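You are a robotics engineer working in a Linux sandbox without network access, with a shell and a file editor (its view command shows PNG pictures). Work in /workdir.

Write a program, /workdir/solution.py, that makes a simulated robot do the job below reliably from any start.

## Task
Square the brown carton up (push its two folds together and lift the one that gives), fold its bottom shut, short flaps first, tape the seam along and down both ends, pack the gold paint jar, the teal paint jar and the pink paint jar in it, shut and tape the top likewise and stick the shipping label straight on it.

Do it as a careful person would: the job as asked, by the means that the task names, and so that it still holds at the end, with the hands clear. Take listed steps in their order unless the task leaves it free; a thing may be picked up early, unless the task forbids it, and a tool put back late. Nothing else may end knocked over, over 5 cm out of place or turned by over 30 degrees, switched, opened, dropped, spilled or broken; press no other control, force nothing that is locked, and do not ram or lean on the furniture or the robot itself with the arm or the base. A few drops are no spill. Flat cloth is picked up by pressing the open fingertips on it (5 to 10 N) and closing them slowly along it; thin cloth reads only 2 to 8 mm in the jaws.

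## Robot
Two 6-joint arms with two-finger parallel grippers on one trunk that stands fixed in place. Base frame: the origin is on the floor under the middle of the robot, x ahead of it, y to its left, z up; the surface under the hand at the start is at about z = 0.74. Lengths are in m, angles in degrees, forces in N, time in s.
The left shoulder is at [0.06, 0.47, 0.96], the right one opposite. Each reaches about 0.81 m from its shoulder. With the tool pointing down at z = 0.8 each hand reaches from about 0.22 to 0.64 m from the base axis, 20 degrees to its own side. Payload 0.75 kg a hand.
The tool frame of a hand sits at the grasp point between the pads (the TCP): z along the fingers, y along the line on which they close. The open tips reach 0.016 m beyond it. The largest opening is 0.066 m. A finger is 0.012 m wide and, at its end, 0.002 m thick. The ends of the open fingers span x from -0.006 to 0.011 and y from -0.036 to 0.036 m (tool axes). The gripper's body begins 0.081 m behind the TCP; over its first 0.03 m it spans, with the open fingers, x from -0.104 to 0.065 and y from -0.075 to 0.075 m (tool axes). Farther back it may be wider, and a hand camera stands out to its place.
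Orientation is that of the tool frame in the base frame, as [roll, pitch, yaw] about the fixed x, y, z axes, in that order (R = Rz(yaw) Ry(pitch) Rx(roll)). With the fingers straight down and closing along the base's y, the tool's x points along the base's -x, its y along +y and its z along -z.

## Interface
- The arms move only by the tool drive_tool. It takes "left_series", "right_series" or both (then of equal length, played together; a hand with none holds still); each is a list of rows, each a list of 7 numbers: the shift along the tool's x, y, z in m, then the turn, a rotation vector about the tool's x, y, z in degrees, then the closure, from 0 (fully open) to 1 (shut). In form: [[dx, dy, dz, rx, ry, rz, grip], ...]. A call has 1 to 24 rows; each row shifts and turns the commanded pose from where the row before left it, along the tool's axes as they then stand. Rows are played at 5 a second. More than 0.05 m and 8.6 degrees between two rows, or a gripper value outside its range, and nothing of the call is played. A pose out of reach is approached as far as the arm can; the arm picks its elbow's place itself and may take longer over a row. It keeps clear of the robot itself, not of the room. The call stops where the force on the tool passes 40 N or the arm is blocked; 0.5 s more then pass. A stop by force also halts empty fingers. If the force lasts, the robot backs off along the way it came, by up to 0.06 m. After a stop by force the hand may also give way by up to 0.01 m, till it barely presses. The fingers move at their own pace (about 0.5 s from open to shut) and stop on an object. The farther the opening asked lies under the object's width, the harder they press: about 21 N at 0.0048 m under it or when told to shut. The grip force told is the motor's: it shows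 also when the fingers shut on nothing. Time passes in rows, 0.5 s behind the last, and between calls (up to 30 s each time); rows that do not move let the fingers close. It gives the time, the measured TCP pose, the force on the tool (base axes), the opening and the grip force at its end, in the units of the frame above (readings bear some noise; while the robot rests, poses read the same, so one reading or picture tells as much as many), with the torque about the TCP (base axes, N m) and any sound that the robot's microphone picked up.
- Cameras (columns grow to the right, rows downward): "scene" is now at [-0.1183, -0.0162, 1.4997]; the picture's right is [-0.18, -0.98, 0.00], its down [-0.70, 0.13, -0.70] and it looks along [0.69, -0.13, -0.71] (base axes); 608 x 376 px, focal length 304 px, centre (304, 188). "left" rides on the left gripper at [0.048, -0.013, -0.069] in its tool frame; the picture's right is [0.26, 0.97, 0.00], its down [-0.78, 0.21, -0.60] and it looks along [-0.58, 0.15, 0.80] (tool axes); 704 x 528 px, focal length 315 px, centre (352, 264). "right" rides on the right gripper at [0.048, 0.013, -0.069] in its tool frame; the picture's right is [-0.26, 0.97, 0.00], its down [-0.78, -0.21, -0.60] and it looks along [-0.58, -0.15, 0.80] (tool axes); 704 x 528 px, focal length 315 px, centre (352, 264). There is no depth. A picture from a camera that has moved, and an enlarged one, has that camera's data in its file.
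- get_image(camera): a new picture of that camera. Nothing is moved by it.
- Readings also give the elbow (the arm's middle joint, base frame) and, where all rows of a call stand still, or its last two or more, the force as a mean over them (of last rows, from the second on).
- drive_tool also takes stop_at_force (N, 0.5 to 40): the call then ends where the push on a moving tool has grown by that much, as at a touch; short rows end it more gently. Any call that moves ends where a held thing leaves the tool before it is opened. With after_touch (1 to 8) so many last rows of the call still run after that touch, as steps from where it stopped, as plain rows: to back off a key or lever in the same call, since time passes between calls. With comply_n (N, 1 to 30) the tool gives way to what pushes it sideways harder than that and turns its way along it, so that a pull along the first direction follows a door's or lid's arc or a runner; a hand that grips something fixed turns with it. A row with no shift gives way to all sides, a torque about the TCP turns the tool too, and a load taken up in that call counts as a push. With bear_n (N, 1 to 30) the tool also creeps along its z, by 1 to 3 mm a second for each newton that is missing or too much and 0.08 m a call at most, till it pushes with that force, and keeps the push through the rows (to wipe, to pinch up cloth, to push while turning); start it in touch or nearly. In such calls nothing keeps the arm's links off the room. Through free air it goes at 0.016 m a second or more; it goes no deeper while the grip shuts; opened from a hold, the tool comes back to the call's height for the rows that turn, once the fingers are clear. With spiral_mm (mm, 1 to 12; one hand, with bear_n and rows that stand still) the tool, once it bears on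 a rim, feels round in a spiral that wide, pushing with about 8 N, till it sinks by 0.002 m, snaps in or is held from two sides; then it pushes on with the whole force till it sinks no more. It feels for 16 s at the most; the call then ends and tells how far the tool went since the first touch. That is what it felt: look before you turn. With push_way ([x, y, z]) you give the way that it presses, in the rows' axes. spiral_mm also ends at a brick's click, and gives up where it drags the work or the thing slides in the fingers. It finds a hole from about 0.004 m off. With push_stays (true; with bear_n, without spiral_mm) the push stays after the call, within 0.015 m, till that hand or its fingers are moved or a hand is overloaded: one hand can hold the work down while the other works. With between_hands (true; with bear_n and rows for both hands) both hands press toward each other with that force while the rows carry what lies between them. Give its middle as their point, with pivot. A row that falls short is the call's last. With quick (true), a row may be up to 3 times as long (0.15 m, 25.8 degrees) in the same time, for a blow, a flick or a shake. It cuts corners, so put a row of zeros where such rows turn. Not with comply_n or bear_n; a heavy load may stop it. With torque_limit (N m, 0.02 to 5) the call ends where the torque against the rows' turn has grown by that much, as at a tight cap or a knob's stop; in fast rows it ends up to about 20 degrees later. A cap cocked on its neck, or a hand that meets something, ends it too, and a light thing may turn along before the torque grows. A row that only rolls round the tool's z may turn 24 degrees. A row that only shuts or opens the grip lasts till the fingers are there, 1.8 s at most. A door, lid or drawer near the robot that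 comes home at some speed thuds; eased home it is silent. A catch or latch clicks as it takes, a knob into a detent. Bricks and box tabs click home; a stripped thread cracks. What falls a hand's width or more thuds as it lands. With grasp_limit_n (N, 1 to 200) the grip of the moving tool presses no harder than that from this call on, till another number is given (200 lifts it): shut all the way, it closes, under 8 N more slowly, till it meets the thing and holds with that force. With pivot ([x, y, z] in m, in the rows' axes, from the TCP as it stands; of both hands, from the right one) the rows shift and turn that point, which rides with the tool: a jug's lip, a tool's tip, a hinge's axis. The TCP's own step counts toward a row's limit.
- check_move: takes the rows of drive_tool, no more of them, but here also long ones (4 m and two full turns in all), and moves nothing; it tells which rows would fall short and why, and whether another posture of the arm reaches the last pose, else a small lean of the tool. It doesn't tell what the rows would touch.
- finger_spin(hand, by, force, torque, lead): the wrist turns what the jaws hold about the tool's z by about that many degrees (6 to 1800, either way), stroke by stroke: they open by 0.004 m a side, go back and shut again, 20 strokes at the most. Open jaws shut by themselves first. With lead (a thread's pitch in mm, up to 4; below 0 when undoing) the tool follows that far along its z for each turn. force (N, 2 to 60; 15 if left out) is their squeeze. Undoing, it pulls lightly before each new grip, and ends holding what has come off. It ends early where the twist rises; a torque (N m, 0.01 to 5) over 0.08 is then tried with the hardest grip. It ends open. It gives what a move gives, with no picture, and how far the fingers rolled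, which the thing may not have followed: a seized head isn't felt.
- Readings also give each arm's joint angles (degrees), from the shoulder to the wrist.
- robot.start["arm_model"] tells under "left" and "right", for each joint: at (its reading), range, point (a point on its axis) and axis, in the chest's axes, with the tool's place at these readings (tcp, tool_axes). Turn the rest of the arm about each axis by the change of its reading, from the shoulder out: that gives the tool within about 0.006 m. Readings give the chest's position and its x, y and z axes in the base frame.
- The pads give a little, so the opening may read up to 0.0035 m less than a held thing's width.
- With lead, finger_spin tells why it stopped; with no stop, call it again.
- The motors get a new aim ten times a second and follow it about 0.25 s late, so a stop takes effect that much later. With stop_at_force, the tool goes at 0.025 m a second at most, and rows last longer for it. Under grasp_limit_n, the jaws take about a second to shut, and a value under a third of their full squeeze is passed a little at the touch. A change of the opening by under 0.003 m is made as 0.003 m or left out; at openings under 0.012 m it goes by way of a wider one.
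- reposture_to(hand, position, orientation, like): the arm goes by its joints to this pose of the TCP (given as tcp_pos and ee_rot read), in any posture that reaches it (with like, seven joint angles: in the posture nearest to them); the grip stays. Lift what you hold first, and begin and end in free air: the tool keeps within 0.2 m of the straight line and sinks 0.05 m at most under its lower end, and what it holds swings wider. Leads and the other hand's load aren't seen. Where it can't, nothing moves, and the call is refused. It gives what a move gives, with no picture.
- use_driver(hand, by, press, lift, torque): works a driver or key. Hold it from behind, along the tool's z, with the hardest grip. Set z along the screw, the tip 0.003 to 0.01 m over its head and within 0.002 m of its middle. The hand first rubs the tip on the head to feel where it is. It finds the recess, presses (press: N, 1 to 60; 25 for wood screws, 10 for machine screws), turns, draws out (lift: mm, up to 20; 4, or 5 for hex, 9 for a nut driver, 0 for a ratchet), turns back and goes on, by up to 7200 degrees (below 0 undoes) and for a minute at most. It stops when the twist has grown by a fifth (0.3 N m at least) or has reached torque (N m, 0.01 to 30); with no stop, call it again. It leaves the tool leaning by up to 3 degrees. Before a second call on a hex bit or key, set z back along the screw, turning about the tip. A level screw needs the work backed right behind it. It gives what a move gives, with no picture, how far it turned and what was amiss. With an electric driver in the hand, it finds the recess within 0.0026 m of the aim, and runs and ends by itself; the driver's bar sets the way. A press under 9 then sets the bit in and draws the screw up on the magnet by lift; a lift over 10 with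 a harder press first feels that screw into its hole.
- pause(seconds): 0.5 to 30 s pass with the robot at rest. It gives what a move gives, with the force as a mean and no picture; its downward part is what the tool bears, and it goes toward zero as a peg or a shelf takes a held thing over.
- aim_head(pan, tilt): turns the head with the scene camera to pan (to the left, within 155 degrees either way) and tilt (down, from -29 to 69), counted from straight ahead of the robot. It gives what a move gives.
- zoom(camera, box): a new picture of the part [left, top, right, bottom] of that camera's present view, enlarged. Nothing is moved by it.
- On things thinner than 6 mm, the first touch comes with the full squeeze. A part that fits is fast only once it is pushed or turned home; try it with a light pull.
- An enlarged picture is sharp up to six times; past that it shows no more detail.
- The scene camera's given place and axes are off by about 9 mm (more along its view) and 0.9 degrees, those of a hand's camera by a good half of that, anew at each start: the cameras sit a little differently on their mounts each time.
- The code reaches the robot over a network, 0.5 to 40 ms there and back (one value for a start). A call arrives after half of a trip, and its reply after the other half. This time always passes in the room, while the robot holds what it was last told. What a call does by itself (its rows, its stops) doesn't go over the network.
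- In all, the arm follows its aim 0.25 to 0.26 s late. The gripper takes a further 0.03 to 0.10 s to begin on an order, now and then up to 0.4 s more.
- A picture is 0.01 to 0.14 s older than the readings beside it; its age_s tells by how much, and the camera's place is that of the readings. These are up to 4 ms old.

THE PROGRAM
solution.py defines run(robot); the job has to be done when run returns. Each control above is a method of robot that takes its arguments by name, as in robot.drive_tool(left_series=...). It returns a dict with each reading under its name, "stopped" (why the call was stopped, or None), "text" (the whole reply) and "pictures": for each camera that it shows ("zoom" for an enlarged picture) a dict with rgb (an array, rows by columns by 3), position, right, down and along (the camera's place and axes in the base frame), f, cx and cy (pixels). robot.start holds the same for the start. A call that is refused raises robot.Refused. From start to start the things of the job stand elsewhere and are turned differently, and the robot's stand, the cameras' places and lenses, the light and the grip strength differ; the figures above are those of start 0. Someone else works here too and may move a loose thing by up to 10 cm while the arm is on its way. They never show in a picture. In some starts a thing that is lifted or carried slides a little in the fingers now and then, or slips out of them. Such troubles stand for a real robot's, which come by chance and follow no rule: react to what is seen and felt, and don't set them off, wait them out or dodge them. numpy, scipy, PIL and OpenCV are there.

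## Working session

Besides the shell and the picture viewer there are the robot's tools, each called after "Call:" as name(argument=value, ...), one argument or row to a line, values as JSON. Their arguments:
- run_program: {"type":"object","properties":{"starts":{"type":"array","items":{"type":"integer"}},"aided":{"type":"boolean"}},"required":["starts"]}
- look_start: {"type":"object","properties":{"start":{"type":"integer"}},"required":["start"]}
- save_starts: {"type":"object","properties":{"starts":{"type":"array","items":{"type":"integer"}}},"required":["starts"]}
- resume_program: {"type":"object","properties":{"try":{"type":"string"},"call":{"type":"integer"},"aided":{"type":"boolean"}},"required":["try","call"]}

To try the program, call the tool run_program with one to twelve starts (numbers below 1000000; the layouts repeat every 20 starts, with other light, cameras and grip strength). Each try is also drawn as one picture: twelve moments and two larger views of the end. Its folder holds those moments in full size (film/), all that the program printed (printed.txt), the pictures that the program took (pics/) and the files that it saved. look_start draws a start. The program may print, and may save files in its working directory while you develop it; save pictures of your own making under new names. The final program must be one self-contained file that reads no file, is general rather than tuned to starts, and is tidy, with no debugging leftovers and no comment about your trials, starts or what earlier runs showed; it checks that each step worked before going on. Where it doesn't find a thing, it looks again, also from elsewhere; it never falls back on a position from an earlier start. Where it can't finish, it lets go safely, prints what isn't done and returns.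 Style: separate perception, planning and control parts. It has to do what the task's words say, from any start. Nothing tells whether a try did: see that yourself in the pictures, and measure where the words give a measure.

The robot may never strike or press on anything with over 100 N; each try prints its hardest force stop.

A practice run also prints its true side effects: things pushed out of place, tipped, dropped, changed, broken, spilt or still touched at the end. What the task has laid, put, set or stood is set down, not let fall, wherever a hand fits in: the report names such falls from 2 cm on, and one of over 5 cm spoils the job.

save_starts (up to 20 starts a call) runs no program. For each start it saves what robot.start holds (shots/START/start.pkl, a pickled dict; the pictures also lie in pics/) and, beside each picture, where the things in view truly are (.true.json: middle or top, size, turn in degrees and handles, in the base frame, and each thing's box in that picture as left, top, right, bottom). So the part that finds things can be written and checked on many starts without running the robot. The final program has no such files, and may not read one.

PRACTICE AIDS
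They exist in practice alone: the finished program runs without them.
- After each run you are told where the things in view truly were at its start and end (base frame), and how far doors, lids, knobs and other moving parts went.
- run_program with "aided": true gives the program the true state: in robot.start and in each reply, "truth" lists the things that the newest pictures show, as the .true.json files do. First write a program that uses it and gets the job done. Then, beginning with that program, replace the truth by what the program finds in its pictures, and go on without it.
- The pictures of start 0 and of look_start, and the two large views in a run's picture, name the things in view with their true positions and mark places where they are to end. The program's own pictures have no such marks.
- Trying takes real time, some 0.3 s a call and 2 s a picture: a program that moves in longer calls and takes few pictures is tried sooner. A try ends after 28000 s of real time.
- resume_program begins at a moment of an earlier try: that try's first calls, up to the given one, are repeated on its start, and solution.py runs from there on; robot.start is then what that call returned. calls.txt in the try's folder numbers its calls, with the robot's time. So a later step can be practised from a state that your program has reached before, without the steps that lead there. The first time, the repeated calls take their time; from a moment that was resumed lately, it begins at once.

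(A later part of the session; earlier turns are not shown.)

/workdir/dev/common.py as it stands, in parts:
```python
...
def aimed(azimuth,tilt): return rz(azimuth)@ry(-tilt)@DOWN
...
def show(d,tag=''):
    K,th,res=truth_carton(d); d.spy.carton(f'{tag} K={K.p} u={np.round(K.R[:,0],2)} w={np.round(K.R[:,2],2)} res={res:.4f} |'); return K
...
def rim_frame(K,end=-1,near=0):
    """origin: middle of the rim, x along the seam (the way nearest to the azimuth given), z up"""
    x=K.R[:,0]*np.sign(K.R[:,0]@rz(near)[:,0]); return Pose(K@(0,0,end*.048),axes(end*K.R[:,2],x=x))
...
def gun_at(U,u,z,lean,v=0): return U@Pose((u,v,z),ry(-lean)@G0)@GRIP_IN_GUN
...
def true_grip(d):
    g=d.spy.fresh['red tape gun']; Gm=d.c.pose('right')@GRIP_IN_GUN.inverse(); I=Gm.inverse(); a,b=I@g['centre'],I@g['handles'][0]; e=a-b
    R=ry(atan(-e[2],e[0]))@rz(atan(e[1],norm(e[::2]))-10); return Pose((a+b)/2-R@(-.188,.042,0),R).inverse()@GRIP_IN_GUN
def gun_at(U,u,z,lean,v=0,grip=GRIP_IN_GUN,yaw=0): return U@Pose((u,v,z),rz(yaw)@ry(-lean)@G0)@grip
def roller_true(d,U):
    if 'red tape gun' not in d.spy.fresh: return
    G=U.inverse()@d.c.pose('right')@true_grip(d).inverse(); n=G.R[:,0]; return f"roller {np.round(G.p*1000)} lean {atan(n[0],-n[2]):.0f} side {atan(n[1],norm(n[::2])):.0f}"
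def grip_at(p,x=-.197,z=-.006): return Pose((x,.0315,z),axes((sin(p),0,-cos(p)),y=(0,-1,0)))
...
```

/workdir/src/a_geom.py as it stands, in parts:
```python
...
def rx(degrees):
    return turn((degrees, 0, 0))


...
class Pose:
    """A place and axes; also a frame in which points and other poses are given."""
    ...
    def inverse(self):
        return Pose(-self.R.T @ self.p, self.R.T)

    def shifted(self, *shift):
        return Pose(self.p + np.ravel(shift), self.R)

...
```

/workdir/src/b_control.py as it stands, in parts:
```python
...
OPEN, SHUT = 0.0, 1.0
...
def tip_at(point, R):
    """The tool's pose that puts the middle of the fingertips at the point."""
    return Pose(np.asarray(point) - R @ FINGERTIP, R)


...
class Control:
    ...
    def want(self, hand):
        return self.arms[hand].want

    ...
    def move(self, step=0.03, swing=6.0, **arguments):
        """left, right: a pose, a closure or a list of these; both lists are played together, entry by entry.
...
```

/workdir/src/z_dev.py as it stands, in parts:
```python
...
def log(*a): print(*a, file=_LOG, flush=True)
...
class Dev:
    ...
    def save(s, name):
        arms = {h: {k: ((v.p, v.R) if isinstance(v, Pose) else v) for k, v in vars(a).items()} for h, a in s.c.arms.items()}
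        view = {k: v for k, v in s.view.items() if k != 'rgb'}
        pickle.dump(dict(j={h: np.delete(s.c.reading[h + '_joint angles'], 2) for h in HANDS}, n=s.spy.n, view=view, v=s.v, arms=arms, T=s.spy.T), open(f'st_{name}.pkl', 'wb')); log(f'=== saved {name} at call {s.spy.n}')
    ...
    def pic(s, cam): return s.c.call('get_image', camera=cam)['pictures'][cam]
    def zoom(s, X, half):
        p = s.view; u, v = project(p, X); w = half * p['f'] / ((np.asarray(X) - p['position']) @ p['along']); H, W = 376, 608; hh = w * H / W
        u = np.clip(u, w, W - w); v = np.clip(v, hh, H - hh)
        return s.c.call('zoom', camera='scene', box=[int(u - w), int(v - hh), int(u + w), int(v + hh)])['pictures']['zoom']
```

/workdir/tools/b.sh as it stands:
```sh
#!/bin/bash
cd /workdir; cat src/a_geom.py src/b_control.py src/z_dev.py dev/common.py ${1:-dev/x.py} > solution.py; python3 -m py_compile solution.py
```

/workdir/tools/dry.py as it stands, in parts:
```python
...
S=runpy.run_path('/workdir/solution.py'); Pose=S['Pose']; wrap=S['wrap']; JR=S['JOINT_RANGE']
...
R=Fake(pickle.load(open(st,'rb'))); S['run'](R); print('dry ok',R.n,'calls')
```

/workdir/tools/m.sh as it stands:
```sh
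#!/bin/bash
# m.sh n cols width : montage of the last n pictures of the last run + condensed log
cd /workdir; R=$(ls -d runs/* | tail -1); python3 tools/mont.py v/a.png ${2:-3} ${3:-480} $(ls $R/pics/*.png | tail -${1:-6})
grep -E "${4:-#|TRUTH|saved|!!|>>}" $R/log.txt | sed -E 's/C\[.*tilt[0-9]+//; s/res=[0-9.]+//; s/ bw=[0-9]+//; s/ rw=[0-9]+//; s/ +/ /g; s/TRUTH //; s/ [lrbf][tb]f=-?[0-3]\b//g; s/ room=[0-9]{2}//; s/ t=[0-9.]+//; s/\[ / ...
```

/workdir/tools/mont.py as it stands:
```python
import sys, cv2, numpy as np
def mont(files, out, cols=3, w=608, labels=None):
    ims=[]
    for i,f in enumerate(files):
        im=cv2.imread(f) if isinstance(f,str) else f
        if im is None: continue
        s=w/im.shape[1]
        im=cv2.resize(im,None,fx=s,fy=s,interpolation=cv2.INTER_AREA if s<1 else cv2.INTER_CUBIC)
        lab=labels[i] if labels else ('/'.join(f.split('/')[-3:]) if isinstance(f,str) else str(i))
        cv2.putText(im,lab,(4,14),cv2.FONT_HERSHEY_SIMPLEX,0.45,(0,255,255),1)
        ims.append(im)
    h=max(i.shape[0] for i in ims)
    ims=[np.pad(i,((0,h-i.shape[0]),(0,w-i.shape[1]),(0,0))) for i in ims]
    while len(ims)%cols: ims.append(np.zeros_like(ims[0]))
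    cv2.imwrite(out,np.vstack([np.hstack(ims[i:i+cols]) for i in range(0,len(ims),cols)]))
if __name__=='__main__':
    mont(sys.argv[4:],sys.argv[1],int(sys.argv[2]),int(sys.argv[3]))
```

```bash
cd /workdir && tools/m.sh 4 2 480
```

```text
 start K=[0.3825 -0.1185 0.864 ] u=[-0.81 0.58 -0. ] w=[0. 0. -1.] | bbf=88 fbf=90 ftf=5 lbf=90 lw=88 rbf=90
#194 r p=[0.631 -0.291 1.007] e=[-7 0 -3] r=[-1 -1 0] F=[-21 1 -6] w=0.022 g=21 room=-99
 >> [0.14 -0.022 -45. ] roller [135. -8. -33.] lean -44 side -1
#195 r p=[0.622 -0.284 1.009] e=[3 -7 -1] r=[-1 -2 0] F=[30 -2 -2] w=0.0222 g=21
 >> [0.116 -0.022 -45. ] roller [128. -4. -37.] lean -42 side -0
#196 r p=[0.619 -0.282 1.01 ] e=[5 -9 0] r=[-1 -2 0] F=[29 -2 -2] w=0.0222 g=22
 >> [0.11 -0.022 -45. ] roller [127. -5. -40.] lean -40 side -0
#197 r p=[0.615 -0.279 1.01 ] e=[6 -9 0] r=[-1 -2 0] F=[30 -4 -2] w=0.0225 g=22
 !! None ['heard: rip']
 >> [0.104 -0.022 -45. ] roller [127. -3. -46.] lean -38 side 0
#198 r p=[0.598 -0.263 1.091] e=[1 -2 -1] r=[-1 -1 0] F=[27 1 4] w=0.0225 g=22
#199 r p=[0.552 -0.232 1.116] e=[2 -4 4] r=[0 -1 0] F=[19 2 4] w=0.0225 g=22
 >> [0.098 0.02 -20. ] roller [118. -2. 13.] lean -15 side 0
#200 r p=[0.539 -0.226 1.097] e=[5 -9 1] r=[-1 -2 0] F=[20 0 1] w=0.0227 g=22
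 !! None ['heard: rip']
 >> [0.095 -0.004 -15. ] roller [126. -5. -14.] lean -8 side -0
#201 r p=[0.458 -0.168 1.121] e=[6 -11 9] r=[-2 -4 1] F=[16 2 6] w=0.0275 g=22
 >> [0.045 -0.004 0. ] roller [121. -10. 6.] lean 18 side -1
#203 l p=[0.409 -0.06 0.944] e=[-1 0 -2] r=[0 0 0] F=[-13 14 -2] w=0.0 g=17
 left up K=[0.3755 -0.11 0.864 ] u=[-0.81 0.58 0. ] w=[-0. -0. -1.] | bbf=89 fbf=90 lbf=90 lw=88 rbf=90
#204 l p=[0.409 -0.063 0.935] e=[0 -3 19] r=[-2 0 0] F=[4 -2 20] w=0.0 g=17
 left down K=[0.374 -0.1132 0.864 ] u=[-0.81 0.58 0. ] w=[0. 0. -1.] | bbf=90 fbf=90 lbf=90 lw=87 rbf=90
#205 r p=[0.37 -0.102 1.124] e=[-2 -2 10] r=[1 0 0] F=[7 6 2] w=0.0222 g=22
 !! None ['heard: snap']
 >> [0. -0.004 15. ] roller [-10. -42. 15.] lean 14 side -11
#206 r p=[0.291 -0.044 1.108] e=[-2 -1 6] r=[1 0 0] F=[0 -10 -5] w=0.022 g=21
 >> [-0.045 -0.004 30. ] roller [-70. -68. 16.] lean 27 side -20
#207 r p=[0.221 0.007 1.083] e=[0 -1 6] r=[0 0 1] F=[2 -12 -4] w=0.022 g=21
 >> [-0.085 -0.004 45. ] roller [-112. -77. 17.] lean 43 side -23
 K=[0.3733 -0.114 0.864 ] u=[-0.82 0.58 -0. ] w=[-0. -0. -1.] | bbf=90 fbf=90 ftf=4 lbf=90 lw=87 rbf=90
=== saved topend at call 208
#209 r p=[0.186 0.031 1.052] e=[-2 -1 -1] r=[2 2 -1] F=[3 -14 -6] w=0.022 g=21
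 >> [-0.098 -0.004 55. ] roller [-143. -86. -1.] lean 49 side -25
#210 r p=[0.181 0.035 1.051] e=[-3 0 0] r=[2 2 0] F=[2 -15 -7] w=0.022 g=21
 >> [-0.104 -0.006 55. ] roller [-150. -85. -4.] lean 48 side -25
#211 r p=[0.179 0.037 1.047] e=[-3 0 1] r=[2 1 0] F=[0 2 1] w=0.022 g=21
 >> [-0.106 -0.011 55. ] roller [-150. -83. -6.] lean 49 side -25
#212 r p=[0.179 0.038 1.042] e=[-3 1 1] r=[1 1 0] F=[0 2 0] w=0.022 g=21
 >> [-0.106 -0.016 55. ] roller [-152. -86. -10.] lean 49 side -26
#213 r p=[0.179 0.037 1.036] e=[-4 1 0] r=[1 2 0] F=[-2 2 1] w=0.022 g=21
 >> [-0.104 -0.021 55. ] roller [-150. -84. -17.] lean 49 side -25
 K=[0.3733 -0.114 0.864 ] u=[-0.81 0.58 0. ] w=[-0. -0. -1.] | bbf=90 fbf=90 lbf=90 lw=87 rbf=90
```

View /workdir/v/a.png

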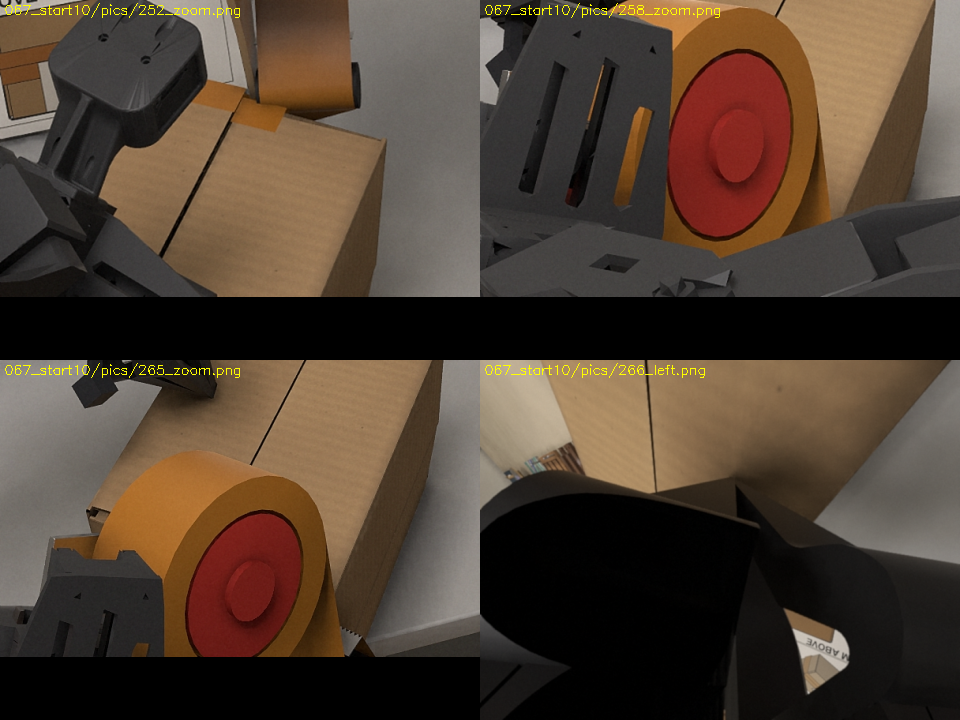

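```bash
cd /workdir
cat > dev/x.py <<'E'
def run(robot):
    d=Dev(robot,'/workdir/runs/064_start10/st_gun.pkl'); c=d.c
    K=show(d,'start'); U=rim_frame(K,near=-45); g=true_grip(d) if robot.start['text'] else grip_at(49)
    def to(*pts,step=.005,z=None):
        n=c.sounds.count('rip'); c.move(right=[gun_at(U,*p,grip=g) for p in pts],step=step,swing=3); log('   >>',np.round(pts[-1],3),roller_true(d,U))
        if z is not None: d.zoom(U@(z,0,.0),.12)
        return c.sounds.count('rip')-n
    to((.14,-.02,-42),step=.02)
    for u in (.110,.104,.098,.092):
        if to((u,-.02,-42)): break
    for z in (-.008,.004,.016): to((u,z,-42))
    to((.125,.02,-42),(.125,.055,-35),(.08,.055,-15),step=.01); to((.08,.02,-10),(.08,-.004,-10),step=.006); to((.102,-.004,-10)); to((.045,-.004,0),z=.08)
    RS=U.R@rx(-33)@aimed(0,15); S=lambda z,u=-.01:tip_at(U@(u,.055,z),RS)
    L=c.want('left'); c.move(left=[L.shifted(0,0,.02),L.shifted(0,0,.04),SHUT,S(.035,-.03),S(.02)],step=.01); show(d,'left up')
    c.move(left=S(-.010),step=.006); show(d,'left down')
    to((0,-.004,15),step=.008); to((-.045,-.004,30),step=.008); to((-.085,-.004,45),step=.008,z=-.04); show(d); d.save('topend')
    for p in ((-.098,-.004,55),(-.104,-.006,55),(-.106,-.013,55),(-.104,-.021,55),(-.10,-.03,55)): to(p)
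    d.zoom(U@(-.08,0,.0),.14); show(d); d.pic('left')
E
tools/b.sh && python3 tools/dry.py
```

```text
dry ok 26 calls
```

Call:
resume_program(
  try="064_start10",
  call=193,
  aided=true,
)

```text
start 10: the program ran to its end; ended at 454 s after 24 calls; force stops 0; side effects: order carton back bottom is still touched; order gun is still touched; picture: runs/068_start10/film.png
truly, at the start (base frame, m): brown carton middle [0.402, 0.021, 0.742], turned -88.0 degrees; gold paint jar middle [0.402, 0.213, 0.772], turned -104.0 degrees; brown carton inside top [0.36, 0.02, 0.818], turned -88.0 degrees; teal paint jar middle [0.441, 0.288, 0.772], turned -21.0 degrees; pink paint jar middle [0.544, 0.166, 0.772], turned 41.0 degrees; shipping label middle [0.601, 0.278, 0.815], turned -87.0 degrees; brown carton back bottom flap middle [0.32, -0.131, 0.751], turned to 0.0 degrees (shut 90.0, open 0.0); brown carton back wall middle [0.406, -0.129, 0.751], turned to 178.0 degrees (shut 90.0, open 0.0); brown carton front bottom flap middle [0.316, 0.019, 0.742], turned to 0.0 degrees (shut 90.0, open 0.0); brown carton left bottom flap middle [0.319, 0.054, 0.748], turned to 0.0 degrees (shut 90.0, open 0.0); brown carton left wall middle [0.401, 0.056, 0.748], turned to 2.0 degrees (shut 90.0, open 0.0); brown carton back top flap middle [0.492, -0.127, 0.751], turned to 0.0 degrees (shut 90.0, open 0.0); brown carton front top flap middle [0.488, 0.023, 0.742], turned to 0.0 degrees (shut 90.0, open 0.0); brown carton left top flap middle [0.484, 0.058, 0.748], turned to 0.0 degrees (shut 90.0, open 0.0); purple t-shirt middle [0.449, 0.453, 0.761], its own corners (two of the hem, then the upper outer ends) [[0.406, 0.445, 0.745], [0.392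, 0.472, 0.742], [0.435, 0.408, 0.741], [0.392, 0.527, 0.741]], the middle of its top edge [0.488, 0.442, 0.746], 27% lying open; label feeder middle [0.627, 0.279, 0.777], turned -87.0 degrees
truly, at the end (base frame, m): brown carton middle [0.335, -0.183, 0.864], turned -36.0 degrees; gold paint jar middle [0.337, 0.337, 0.772], turned -93.0 degrees; brown carton inside top [0.379, -0.121, 0.906], turned -36.0 degrees; teal paint jar middle [0.502, 0.326, 0.772], turned -21.0 degrees; pink paint jar middle [0.554, 0.181, 0.772], turned 31.0 degrees; shipping label middle [0.601, 0.278, 0.815], turned -87.0 degrees; brown carton back bottom flap middle [0.406, -0.093, 0.912], turned to 90.3 degrees (shut 90.0, open 0.0); brown carton back wall middle [0.429, -0.062, 0.864], turned to 92.2 degrees (shut 90.0, open 0.0); brown carton left bottom flap middle [0.321, -0.08, 0.908], turned to 90.5 degrees (shut 90.0, open 0.0); red tape gun middle [0.22, -0.008, 1.031], turned -42.0 degrees; brown carton front bottom flap middle [0.357, -0.152, 0.912], turned to 90.4 degrees (shut 90.0, open 0.0); brown carton left wall middle [0.291, -0.057, 0.864], turned to 87.8 degrees (shut 90.0, open 0.0); brown carton back top flap middle [0.43, -0.059, 0.778], turned to -3.9 degrees (shut 90.0, open 0.0); brown carton left top flap middle [0.292, -0.057, 0.781], turned to 0.9 degrees (shut 90.0, open 0.0); brown carton front top flap middle [0.337, -0.18, 0.778], turned to 5.8 degrees (shut 90.0, open 0.0); brown carton right top flap middle [0.473, -0.188, 0.781], turned to -1.0 degrees (shut 90.0, open 0.0)
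truly, parts that move: brown carton back bottom flap turns from 90 (shut) to 0 (open) degrees: 0 at the start, 0 to 90.3 on the way, 90.3 at the end; brown carton back wall turns from 90 (shut) to 0 (open) degrees: 178 at the start, 92.1 to 178 on the way, 92.2 at the end; brown carton front bottom flap turns from 90 (shut) to 0 (open) degrees: 0 at the start, 0 to 90.4 on the way, 90.4 at the end; brown carton left bottom flap turns from 90 (shut) to 0 (open) degrees: 0 at the start, 0 to 90.5 on the way, 90.5 at the end; brown carton left wall turns from 90 (shut) to 0 (open) degrees: 2 at the start, 2 to 87.9 on the way, 87.8 at the end; brown carton back top flap turns from 90 (shut) to 0 (open) degrees: 0 at the start, -3.9 to 0 on the way, -3.9 at the end; brown carton front top flap turns from 90 (shut) to 0 (open) degrees: 0 at the start, 0 to 6.2 on the way, 5.8 at the end; brown carton left top flap turns from 90 (shut) to 0 (open) degrees: 0 at the start, 0 to 1 on the way, 0.9 at the end
```

```bash
cd /workdir && sed -i 's/| cut -c1-200/| sed -E "s\/ p=\\[[^]]*\\]\/\/; s\/ g=[0-9]+\/\/; s\/!! None \/!! \/" | cut -c1-200/' tools/m.sh && tools/m.sh 4 2 480
```

```text
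 start K=[0.3825 -0.1185 0.864 ] u=[-0.81 0.58 -0. ] w=[0. 0. -1.] | bbf=88 fbf=90 ftf=5 lbf=90 lw=88 rbf=90
#194 r e=[-2 0 0] r=[-1 -1 0] F=[-15 0 -5] w=0.022
 >> [0.14 -0.02 -42. ] roller [140. -4. -28.] lean -41 side -0
#195 r e=[5 -9 0] r=[-1 -2 0] F=[28 -2 0] w=0.0222
 >> [0.11 -0.02 -42. ] roller [127. -5. -36.] lean -38 side -0
#196 r e=[5 -10 1] r=[-1 -2 0] F=[28 -2 -1] w=0.0225
 !! ['heard: rip']
 >> [0.104 -0.02 -42. ] roller [128. -5. -42.] lean -35 side 0
#197 r e=[5 -7 -2] r=[-1 -2 0] F=[1 -3 -11] w=0.0227
 >> [0.104 -0.008 -42. ] roller [127. -3. -34.] lean -35 side 0
#198 r e=[4 -7 -5] r=[-1 -2 0] F=[-6 -2 -10] w=0.0227
 >> [0.104 0.004 -42. ] roller [128. -4. -26.] lean -34 side -0
#199 r e=[3 -7 -2] r=[-1 -2 0] F=[-21 -3 -12] w=0.0227
 >> [0.104 0.016 -42. ] roller [129. -5. -13.] lean -34 side -0
#200 r e=[0 -1 1] r=[0 0 0] F=[15 4 2] w=0.0225
 >> [0.08 0.055 -15. ] roller [94. -3. 48.] lean -11 side -0
#201 r e=[-2 0 19] r=[1 -1 -1] F=[13 4 8] w=0.0217
 !! ['heard: snap, rip']
 >> [0.08 -0.004 -10. ] roller [77. -2. 13.] lean -10 side -0
#202 r e=[-3 3 12] r=[2 0 -1] F=[-14 -3 -4] w=0.0225
 >> [0.102 -0.004 -10. ] roller [80. -5. 13.] lean -15 side -1
#203 r e=[-1 -2 14] r=[1 -1 0] F=[12 5 7] w=0.0225
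 !! ['heard: rip, rip, rip']
 >> [0.045 -0.004 0. ] roller [30. -4. 13.] lean -4 side -0
#205 l e=[0 1 1] r=[0 0 0] F=[-14 14 -3] w=0.0
 left up K=[0.3838 -0.117 0.864 ] u=[-0.81 0.58 -0. ] w=[0. 0. -1.] | bbf=90 fbf=90 lbf=90 lw=88 rbf=90
#206 l e=[0 -3 19] r=[-2 0 0] F=[5 -5 18] w=0.0
 left down K=[0.383 -0.121 0.864] u=[-0.81 0.58 0. ] w=[-0. -0. -1.] | bbf=90 fbf=90 ftf=5 lbf=90 lw=88 rbf=90
#207 r e=[1 -5 14] r=[1 -1 0] F=[8 5 5] w=0.022
 !! ['heard: rip, rip']
 >> [0. -0.004 15. ] roller [-6. -2. 14.] lean 14 side 0
#208 r e=[0 -2 11] r=[1 0 1] F=[-1 -8 -2] w=0.0222
 >> [-0.045 -0.004 30. ] roller [-38. -15. 15.] lean 34 side -4
#209 r e=[1 -2 8] r=[0 0 1] F=[1 -12 -2] w=0.0222
 >> [-0.085 -0.004 45. ] roller [-80. -15. 16.] lean 49 side -4
 K=[0.3815 -0.1225 0.8638] u=[-0.81 0.59 -0. ] w=[0. 0. -1.] | bbf=90 fbf=90 ftf=6 lbf=90 lw=88 rbf=90
=== saved topend at call 210
#211 r e=[1 -2 8] r=[0 0 1] F=[2 -15 -2] w=0.0222
 >> [-0.098 -0.004 55. ] roller [-97. -14. 16.] lean 58 side -3
#212 r e=[1 -2 8] r=[0 0 1] F=[3 -14 -2] w=0.0225
 >> [-0.104 -0.006 55. ] roller [-102. -14. 15.] lean 59 side -3
#213 r e=[-1 0 10] r=[-1 0 1] F=[0 -3 5] w=0.0227
 >> [-0.106 -0.013 55. ] roller [-103. -15. 15.] lean 61 side -3
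#214 r e=[-3 2 13] r=[-1 -1 2] F=[-1 5 8] w=0.023
 >> [-0.104 -0.021 55. ] roller [-100. -14. 15.] lean 62 side -3
#215 r e=[-1 2 12] r=[-2 -1 2] F=[-2 6 9] w=0.024
 >> [-0.1 -0.03 55. ] roller [-88. -19. 16.] lean 66 side -5
 K=[0.3819 -0.1225 0.8639] u=[-0.81 0.58 -0. ] w=[0. -0. -1.] | bbf=90 btf=-4 fbf=90 lbf=90 lw=88 rbf=90
```

View /workdir/v/a.png

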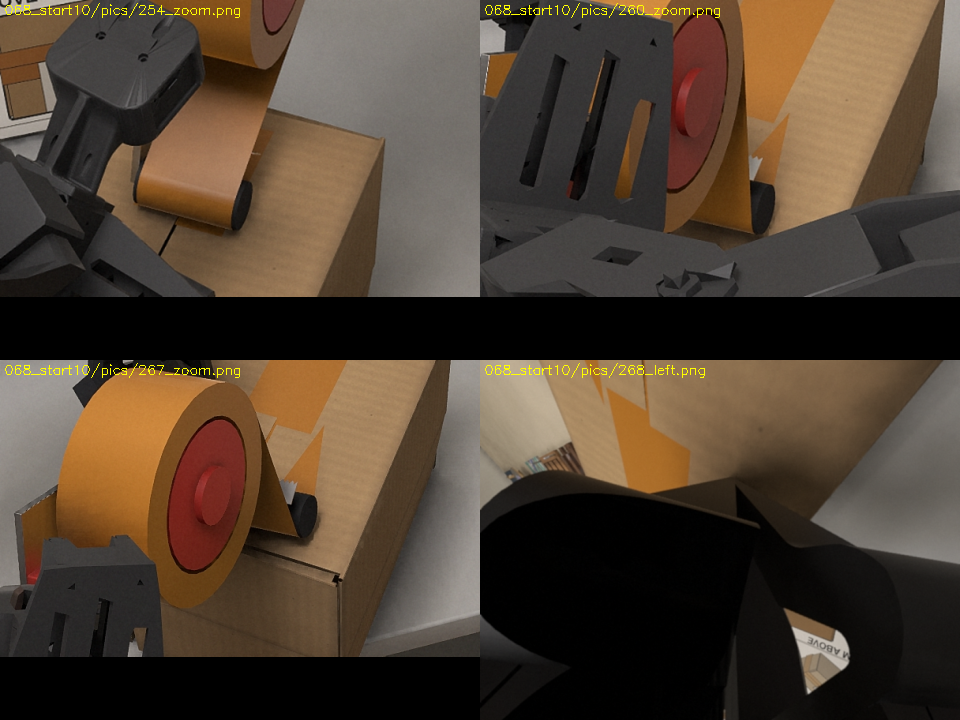

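```bash
cd /workdir && cat > dev/x.py <<'E'
def run(robot):
    d=Dev(robot,'/workdir/runs/064_start10/st_gun.pkl'); c=d.c; real=robot.start['text']
    K=show(d,'start'); U=rim_frame(K,near=-45); g=true_grip(d) if real else grip_at(49)
    def to(*pts,step=.005,z=None):
        n=c.sounds.count('rip'); c.move(right=[gun_at(U,*p,grip=g) for p in pts],step=step,swing=3); log('   >>',np.round(pts[-1],3),roller_true(d,U))
        if z is not None: d.zoom(U@(z,0,.0),.12)
        return c.sounds.count('rip')-n
    to((.14,-.005,-42),step=.02)
    for u in (.110,.104,.098,.092):
        if to((u,-.005,-42)): break
    to((.12,0,-42),(.12,.035,-35),(.11,.035,-10),(.105,.035,8),step=.01); d.pic('left'); d.zoom(U@(.1,0,0),.1); d.save('faredge')
    if real: g=true_grip(d)
    to((.1,.025,8)); to((.1,-.004,8)); to((.045,-.004,8),z=.08)
    L=c.want('left'); c.move(left=[L.shifted(0,0,.02),L.shifted(0,0,.04),SHUT,L.shifted(0,.2,.08)],step=.02); show(d,'left up')
    to((0,-.004,8),step=.008); show(d); to((-.045,-.004,12),step=.008); show(d); to((-.1,-.004,15),step=.008,z=-.04); show(d); d.save('topend')
E
tools/b.sh && python3 tools/dry.py
```

```text
dry ok 18 calls
```

Call:
resume_program(
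  try="064_start10",
  call=193,
  aided=true,
)

```text
start 10: the program ran to its end; ended at 436 s after 16 calls; force stops 0; side effects: order gun is still touched; picture: runs/069_start10/film.png
truly, at the start (base frame, m): brown carton middle [0.402, 0.021, 0.742], turned -88.0 degrees; gold paint jar middle [0.402, 0.213, 0.772], turned -104.0 degrees; brown carton inside top [0.36, 0.02, 0.818], turned -88.0 degrees; teal paint jar middle [0.441, 0.288, 0.772], turned -21.0 degrees; pink paint jar middle [0.544, 0.166, 0.772], turned 41.0 degrees; shipping label middle [0.601, 0.278, 0.815], turned -87.0 degrees; brown carton back bottom flap middle [0.32, -0.131, 0.751], turned to 0.0 degrees (shut 90.0, open 0.0); brown carton back wall middle [0.406, -0.129, 0.751], turned to 178.0 degrees (shut 90.0, open 0.0); brown carton front bottom flap middle [0.316, 0.019, 0.742], turned to 0.0 degrees (shut 90.0, open 0.0); brown carton left bottom flap middle [0.319, 0.054, 0.748], turned to 0.0 degrees (shut 90.0, open 0.0); brown carton left wall middle [0.401, 0.056, 0.748], turned to 2.0 degrees (shut 90.0, open 0.0); brown carton back top flap middle [0.492, -0.127, 0.751], turned to 0.0 degrees (shut 90.0, open 0.0); brown carton front top flap middle [0.488, 0.023, 0.742], turned to 0.0 degrees (shut 90.0, open 0.0); brown carton left top flap middle [0.484, 0.058, 0.748], turned to 0.0 degrees (shut 90.0, open 0.0); purple t-shirt middle [0.449, 0.453, 0.761], its own corners (two of the hem, then the upper outer ends) [[0.406, 0.445, 0.745], [0.392, 0.472, 0.742], [0.435, 0.408, 0.741], [0.392, 0.527, 0.741]], the middle of its top edge [0.488, 0.442, 0.746], 27% lying open; label feeder middle [0.627, 0.279, 0.777], turned -87.0 degrees
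truly, at the end (base frame, m): brown carton middle [0.322, -0.171, 0.869], turned -36.0 degrees; gold paint jar middle [0.337, 0.337, 0.772], turned -93.0 degrees; brown carton inside top [0.361, -0.107, 0.914], turned -36.0 degrees; teal paint jar middle [0.502, 0.326, 0.772], turned -21.0 degrees; shipping label middle [0.601, 0.278, 0.815], turned -87.0 degrees; red tape gun middle [0.305, -0.063, 1.072], turned -35.0 degrees; brown carton left bottom flap middle [0.303, -0.067, 0.907], turned to 90.0 degrees (shut 90.0, open 0.0); brown carton back bottom flap middle [0.387, -0.078, 0.922], turned to 90.1 degrees (shut 90.0, open 0.0); brown carton back wall middle [0.415, -0.049, 0.876], turned to 92.1 degrees (shut 90.0, open 0.0); brown carton left wall middle [0.278, -0.045, 0.858], turned to 87.9 degrees (shut 90.0, open 0.0); brown carton front bottom flap middle [0.338, -0.138, 0.918], turned to 90.3 degrees (shut 90.0, open 0.0); brown carton right bottom flap middle [0.423, -0.15, 0.926], turned to 90.1 degrees (shut 90.0, open 0.0); brown carton left top flap middle [0.29, -0.049, 0.777], turned to 0.9 degrees (shut 90.0, open 0.0); brown carton right wall middle [0.459, -0.175, 0.887], turned to 87.9 degrees (shut 90.0, open 0.0); brown carton front top flap middle [0.334, -0.174, 0.783], turned to 1.4 degrees (shut 90.0, open 0.0); label feeder middle [0.627, 0.279, 0.777], turned -87.0 degrees
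truly, parts that move: brown carton back bottom flap turns from 90 (shut) to 0 (open) degrees: 0 at the start, 0 to 90.1 on the way, 90.1 at the end; brown carton back wall turns from 90 (shut) to 0 (open) degrees: 178 at the start, 92.1 to 178 on the way, 92.1 at the end; brown carton front bottom flap turns from 90 (shut) to 0 (open) degrees: 0 at the start, 0 to 90.3 on the way, 90.3 at the end; brown carton left bottom flap turns from 90 (shut) to 0 (open) degrees: 0 at the start, 0 to 90.1 on the way, 90 at the end; brown carton left wall turns from 90 (shut) to 0 (open) degrees: 2 at the start, 2 to 87.9 on the way, 87.9 at the end; brown carton back top flap turns from 90 (shut) to 0 (open) degrees: 0 at the start, 0 to 0 on the way, 0 at the end; brown carton front top flap turns from 90 (shut) to 0 (open) degrees: 0 at the start, 0 to 5 on the way, 1.4 at the end; brown carton left top flap turns from 90 (shut) to 0 (open) degrees: 0 at the start, 0 to 1 on the way, 0.9 at the end
```

```bash
cd /workdir && tools/m.sh 4 2 480
```

```text
 start K=[0.3825 -0.1185 0.864 ] u=[-0.81 0.58 -0. ] w=[0. 0. -1.] | bbf=88 fbf=90 ftf=5 lbf=90 lw=88 rbf=90
#194 r e=[-6 0 -2] r=[-1 -1 0] F=[-23 0 -8] w=0.022 room=-99
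 >> [0.14 -0.005 -42. ] roller [136. -7. -14.] lean -41 side -1
#195 r e=[5 -8 0] r=[-1 -2 0] F=[28 -2 1] w=0.0222
 >> [0.11 -0.005 -42. ] roller [128. -2. -23.] lean -37 side 0
#196 r e=[5 -10 0] r=[-1 -2 -1] F=[28 -2 0] w=0.0225
 !! ['heard: rip']
 >> [0.104 -0.005 -42. ] roller [128. -2. -27.] lean -35 side 1
#197 r e=[-1 -1 2] r=[1 0 0] F=[14 6 3] w=0.022
#198 r e=[-1 0 2] r=[0 0 0] F=[14 7 4] w=0.022
 >> [0.105 0.035 8. ] roller [104. 1. 38.] lean 9 side 0
=== saved faredge at call 200
#201 r e=[-1 0 3] r=[0 0 0] F=[13 7 4] w=0.0217
 >> [0.1 0.025 8. ] roller [98. -2. 28.] lean 8 side -0
#202 r e=[-3 0 18] r=[1 -2 0] F=[10 5 8] w=0.0217
 !! ['heard: rip']
 >> [0.1 -0.004 8. ] roller [97. 1. 13.] lean 8 side 1
#203 r e=[1 -3 17] r=[1 -2 0] F=[10 5 9] w=0.0217
 !! ['heard: rip, rip']
 >> [0.045 -0.004 8. ] roller [46. 2. 13.] lean 8 side 1
#205 l e=[-2 -1 -1] r=[0 0 0] F=[6 -10 0] w=0.0
 left up K=[0.384 -0.117 0.864] u=[-0.81 0.58 0. ] w=[-0. -0. -1.] | bbf=90 fbf=90 lbf=90 lw=88 rbf=90
#206 r e=[0 -2 17] r=[2 -2 0] F=[9 6 6] w=0.0217
 !! ['heard: rip']
 >> [0. -0.004 8. ] roller [-3. 3. 14.] lean 7 side 1
 K=[0.384 -0.1168 0.864 ] u=[-0.81 0.58 0. ] w=[-0. -0. -1.] | bbf=90 fbf=90 lbf=90 lw=88 rbf=90
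#207 r e=[0 -4 17] r=[2 -1 0] F=[2 0 3] w=0.0217
 !! ['heard: rip']
 >> [-0.045 -0.004 12. ] roller [-52. 2. 14.] lean 10 side 1
 K=[0.384 -0.1168 0.864 ] u=[-0.81 0.58 0. ] w=[-0. -0. -1.] | bbf=90 fbf=90 lbf=90 lw=88 rbf=90
#208 r e=[-1 0 14] r=[2 0 0] F=[-2 -7 -2] w=0.0217
 !! ['heard: rip']
 >> [-0.1 -0.004 15. ] roller [-115. 0. 11.] lean 12 side -0
 K=[0.3685 -0.11 0.8727] u=[-0.81 0.58 -0.13] w=[0.13 -0.04 -0.99] | bbf=90 fbf=90 lbf=90 lw=88 rbf=90
=== saved topend at call 209
```

View /workdir/v/a.png

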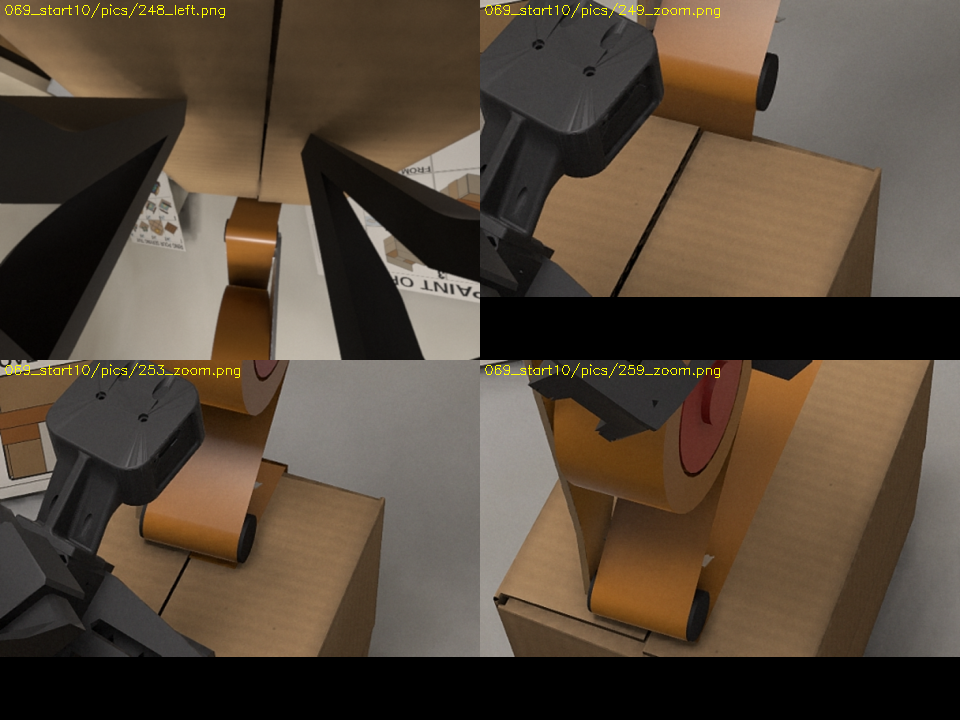

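```bash
cd /workdir
cat > dev/x.py <<'E'
def run(robot):
    d=Dev(robot,'/workdir/runs/069_start10/st_faredge.pkl'); c=d.c; real=robot.start['text']
    K=show(d,'start'); U=rim_frame(K,near=-45); g=true_grip(d) if real else grip_at(49)
    def to(*pts,step=.005,z=None):
        n=c.sounds.count('rip'); c.move(right=[gun_at(U,*p,grip=g) for p in pts],step=step,swing=3); log('   >>',np.round(pts[-1],3),roller_true(d,U))
        if z is not None: d.zoom(U@(z,0,.0),.12)
        return c.sounds.count('rip')-n
    to((.1,.025,8),(.1,-.004,8)); to((.045,-.004,8))
    RS=U.R@rx(-45)@aimed(0,10); S=lambda z,u=.0,v=.05:tip_at(U@(u,v,z),RS)
    L=c.want('left'); c.move(left=[L.shifted(0,0,.03),SHUT,S(.04,-.04,.08),S(.025,0,.08)],step=.015); 
    to((-.03,-.004,8)); c.move(left=[S(.02),S(-.010)],step=.006); show(d,'left down')
    to((-.095,-.004,8),z=-.04); show(d); d.save('topend')
    to((-.1,.025,8),(-.12,.028,25),(-.138,.02,50),(-.14,-.015,60),step=.008)
    for u in (-.116,-.110,-.104,-.098,-.092):
        if to((u,-.015,60)): break
    show(d); d.save('nearwall')
    to((u,-.03,60)); to((u,-.04,60))
    for l in (45,35,25,15): to((-.118,-.04,l))
    to((-.16,-.04,15),(-.18,0,15)); show(d); to((-.18,.05,15),(-.1,.1,0),(.1,.15,-20),step=.02,z=-.1)
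E
tools/b.sh && python3 tools/dry.py
```

```text
call 22 right room 25 far 0.001 [ 0.528 -0.215  1.21 ] [ 16.  29.  27.  36.  97. -19.]
call 23 right room 25 far 0.001 [ 0.535 -0.228  1.205] [ 14.  30.  27.  38.  97. -19.]
dry ok 24 calls
```

Call:
resume_program(
  try="069_start10",
  call=200,
  aided=true,
)

```text
start 10: the program ran to its end; ended at 477 s after 24 calls; force stops 0; side effects: order carton back bottom is still touched; order gun is still touched; picture: runs/070_start10/film.png
truly, at the start (base frame, m): brown carton middle [0.402, 0.021, 0.742], turned -88.0 degrees; gold paint jar middle [0.402, 0.213, 0.772], turned -104.0 degrees; brown carton inside top [0.36, 0.02, 0.818], turned -88.0 degrees; teal paint jar middle [0.441, 0.288, 0.772], turned -21.0 degrees; pink paint jar middle [0.544, 0.166, 0.772], turned 41.0 degrees; shipping label middle [0.601, 0.278, 0.815], turned -87.0 degrees; brown carton back bottom flap middle [0.32, -0.131, 0.751], turned to 0.0 degrees (shut 90.0, open 0.0); brown carton back wall middle [0.406, -0.129, 0.751], turned to 178.0 degrees (shut 90.0, open 0.0); brown carton front bottom flap middle [0.316, 0.019, 0.742], turned to 0.0 degrees (shut 90.0, open 0.0); brown carton left bottom flap middle [0.319, 0.054, 0.748], turned to 0.0 degrees (shut 90.0, open 0.0); brown carton left wall middle [0.401, 0.056, 0.748], turned to 2.0 degrees (shut 90.0, open 0.0); brown carton back top flap middle [0.492, -0.127, 0.751], turned to 0.0 degrees (shut 90.0, open 0.0); brown carton front top flap middle [0.488, 0.023, 0.742], turned to 0.0 degrees (shut 90.0, open 0.0); brown carton left top flap middle [0.484, 0.058, 0.748], turned to 0.0 degrees (shut 90.0, open 0.0); purple t-shirt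 middle [0.449, 0.453, 0.761], its own corners (two of the hem, then the upper outer ends) [[0.406, 0.445, 0.745], [0.392, 0.472, 0.742], [0.435, 0.408, 0.741], [0.392, 0.527, 0.741]], the middle of its top edge [0.488, 0.442, 0.746], 27% lying open; label feeder middle [0.627, 0.279, 0.777], turned -87.0 degrees
truly, at the end (base frame, m): brown carton middle [0.334, -0.183, 0.863], turned -36.0 degrees; gold paint jar middle [0.337, 0.337, 0.772], turned -93.0 degrees; brown carton inside top [0.378, -0.121, 0.906], turned -36.0 degrees; teal paint jar middle [0.502, 0.326, 0.772], turned -21.0 degrees; pink paint jar middle [0.554, 0.181, 0.772], turned 31.0 degrees; shipping label middle [0.601, 0.278, 0.815], turned -87.0 degrees; brown carton back bottom flap middle [0.405, -0.093, 0.912], turned to 90.3 degrees (shut 90.0, open 0.0); brown carton back wall middle [0.428, -0.062, 0.864], turned to 92.2 degrees (shut 90.0, open 0.0); brown carton front bottom flap middle [0.356, -0.152, 0.912], turned to 90.2 degrees (shut 90.0, open 0.0); brown carton left bottom flap middle [0.32, -0.081, 0.908], turned to 90.0 degrees (shut 90.0, open 0.0); red tape gun middle [0.517, -0.236, 1.153], turned 148.0 degrees; brown carton right bottom flap middle [0.441, -0.164, 0.908], turned to 90.0 degrees (shut 90.0, open 0.0); brown carton left wall middle [0.29, -0.057, 0.864], turned to 87.8 degrees (shut 90.0, open 0.0); brown carton right wall middle [0.472, -0.187, 0.864], turned to 87.8 degrees (shut 90.0, open 0.0); brown carton back top flap middle [0.43, -0.059, 0.778], turned to -5.1 degrees (shut 90.0, open 0.0); brown carton left top flap middle [0.29, -0.058, 0.781], turned to 0.9 degrees (shut 90.0, open 0.0)
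truly, parts that move: brown carton back bottom flap turns from 90 (shut) to 0 (open) degrees: 0 at the start, 0 to 90.3 on the way, 90.3 at the end; brown carton back wall turns from 90 (shut) to 0 (open) degrees: 178 at the start, 92.1 to 178 on the way, 92.2 at the end; brown carton front bottom flap turns from 90 (shut) to 0 (open) degrees: 0 at the start, 0 to 90.3 on the way, 90.2 at the end; brown carton left bottom flap turns from 90 (shut) to 0 (open) degrees: 0 at the start, 0 to 90.1 on the way, 90 at the end; brown carton left wall turns from 90 (shut) to 0 (open) degrees: 2 at the start, 2 to 87.9 on the way, 87.8 at the end; brown carton back top flap turns from 90 (shut) to 0 (open) degrees: 0 at the start, -5.1 to 0 on the way, -5.1 at the end; brown carton front top flap turns from 90 (shut) to 0 (open) degrees: 0 at the start, 0 to 5 on the way, 4.6 at the end; brown carton left top flap turns from 90 (shut) to 0 (open) degrees: 0 at the start, 0 to 1 on the way, 0.9 at the end
```

```bash
cd /workdir && tools/m.sh 2 2 480
```

```text
 start K=[0.3827 -0.1183 0.864 ] u=[-0.81 0.58 -0. ] w=[0. 0. -1.] | bbf=88 fbf=90 ftf=5 lbf=90 lw=88 rbf=90
#201 r e=[-3 -1 18] r=[1 -2 0] F=[11 6 8] w=0.0217
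 !! ['heard: rip']
 >> [0.1 -0.004 8. ] roller [98. 2. 13.] lean 8 side 1
#202 r e=[-1 -3 17] r=[1 -2 0] F=[8 5 8] w=0.0217
 !! ['heard: rip, rip']
 >> [0.045 -0.004 8. ] roller [46. 1. 13.] lean 8 side 1
#203 l e=[-1 0 -1] r=[0 0 0] F=[-16 13 -2] w=0.0
#204 r e=[0 -2 17] r=[2 -1 0] F=[8 7 8] w=0.0217
 !! ['heard: rip, rip']
 >> [-0.03 -0.004 8. ] roller [-35. 4. 14.] lean 7 side 2
#205 l e=[-2 -4 23] r=[-2 0 0] F=[4 -1 18] w=0.0
 left down K=[0.3809 -0.121 0.8637] u=[-0.81 0.58 -0. ] w=[0. 0. -1.] | bbf=90 fbf=90 lbf=90 lw=88 rbf=90
#206 r e=[2 -1 15] r=[2 -1 0] F=[-2 -9 0] w=0.0217
 !! ['heard: rip, rip']
 >> [-0.095 -0.004 8. ] roller [-100. 4. 13.] lean 7 side 1
 K=[0.38 -0.1221 0.8634] u=[-0.81 0.58 0. ] w=[0. 0.01 -1. ] | bbf=90 fbf=90 lbf=90 lw=88 rbf=90
=== saved topend at call 207
#208 r e=[-2 1 0] r=[1 2 0] F=[1 -13 -8] w=0.0217
#209 r e=[-2 1 -2] r=[1 2 0] F=[3 -16 -6] w=0.0217
 >> [-0.14 -0.015 60. ] roller [-161. -5. -24.] lean 56 side -1
#210 r e=[-3 1 -4] r=[1 2 0] F=[-4 17 -5] w=0.0217
 >> [-0.116 -0.015 60. ] roller [-138. -7. -27.] lean 56 side -2
#211 r e=[-3 2 -3] r=[1 2 0] F=[-4 17 -5] w=0.0217
 >> [-0.11 -0.015 60. ] roller [-134. -4. -28.] lean 55 side -1
#212 r e=[-2 1 -3] r=[1 2 0] F=[-3 16 -5] w=0.0217
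 >> [-0.104 -0.015 60. ] roller [-126. -5. -26.] lean 56 side -1
#213 r e=[-4 2 -3] r=[1 2 0] F=[-4 17 -4] w=0.022
 >> [-0.098 -0.015 60. ] roller [-125. -6. -29.] lean 54 side -2
#214 r e=[-7 3 -2] r=[2 2 0] F=[-5 18 -5] w=0.022
 >> [-0.092 -0.015 60. ] roller [-124. -8. -31.] lean 53 side -2
 K=[0.38 -0.1226 0.8637] u=[-0.81 0.58 0. ] w=[0. 0. -1.] | bbf=90 fbf=90 lbf=90 lw=88 rbf=90
=== saved nearwall at call 214
#215 r e=[-5 3 0] r=[2 2 0] F=[-3 4 1] w=0.022
 >> [-0.092 -0.03 60. ] roller [-125. -8. -47.] lean 53 side -2
#216 r e=[-5 2 0] r=[2 2 0] F=[-4 5 1] w=0.022
 >> [-0.092 -0.04 60. ] roller [-125. -9. -57.] lean 52 side -2
#217 r e=[-3 1 -2] r=[1 1 0] F=[-1 13 -4] w=0.022
 >> [-0.118 -0.04 45. ] roller [-146. -9. -50.] lean 39 side -2
#218 r e=[-3 1 0] r=[1 1 0] F=[0 15 -3] w=0.022
 >> [-0.118 -0.04 35. ] roller [-147. -10. -45.] lean 29 side -3
#219 r e=[-3 1 0] r=[1 1 0] F=[1 15 -2] w=0.022
 >> [-0.118 -0.04 25. ] roller [-146. -9. -41.] lean 20 side -3
#220 r e=[-2 1 1] r=[0 1 0] F=[3 14 -2] w=0.022
 >> [-0.118 -0.04 15. ] roller [-140. -8. -37.] lean 11 side -3
#221 r e=[-2 0 1] r=[1 1 0] F=[-1 -13 -11] w=0.022
 !! ['heard: snap']
 >> [-0.18 0. 15. ] roller [-203. -8. 2.] lean 10 side -2
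 K=[0.3806 -0.1227 0.8637] u=[-0.81 0.58 0. ] w=[0. 0. -1.] | bbf=90 fbf=90 lbf=90 lw=88 rbf=90
#222 r e=[-15 -4 -11] r=[0 -1 0] F=[-10 -2 -10] w=0.0217 room=-99
#223 r e=[-23 -4 -20] r=[-1 -1 0] F=[-5 -1 -6] w=0.0217 room=-99
 >> [0.1 0.15 -20. ] roller [80. -21. 127.] lean -21 side -1
```

View /workdir/v/a.png

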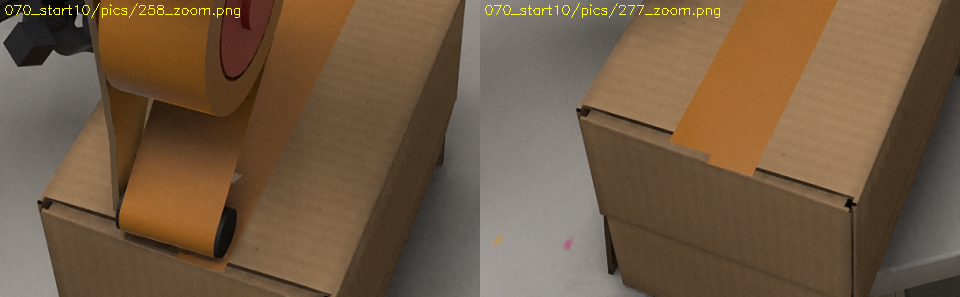

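```bash
cd /workdir
cat > dev/x.py <<'E'
def run(robot):
    d=Dev(robot,'/workdir/runs/070_start10/st_nearwall.pkl'); c=d.c; real=robot.start['text']
    K=show(d,'start'); U=rim_frame(K,near=-45); g=gun_at(U,-.092,-.015,60,grip=Pose((0,0,0))).inverse()@c.want('right')
    def to(*pts,step=.005,z=None):
        n=c.sounds.count('rip'); c.move(right=[gun_at(U,*p,grip=g) for p in pts],step=step,swing=3); log('   >>',np.round(pts[-1],3),roller_true(d,U))
        if z is not None: d.zoom(U@(z,0,.0),.12)
        return c.sounds.count('rip')-n
    for u,z in ((-.086,-.008),(-.08,-.004),(-.074,0),(-.068,.004),(-.062,.008)):
        if to((u,z,60)): break
    show(d)
    to((u,z-.012,60)); to((u,z-.024,60))
    for l in (45,35,25): to((-.09,-.04,l))
    to((-.16,-.04,15),(-.18,0,15)); show(d); to((-.18,.05,15),(-.1,.1,0),(.06,.12,-10),step=.02,z=-.1)
E
tools/b.sh && python3 tools/dry.py
```

```text
dry ok 13 calls
```

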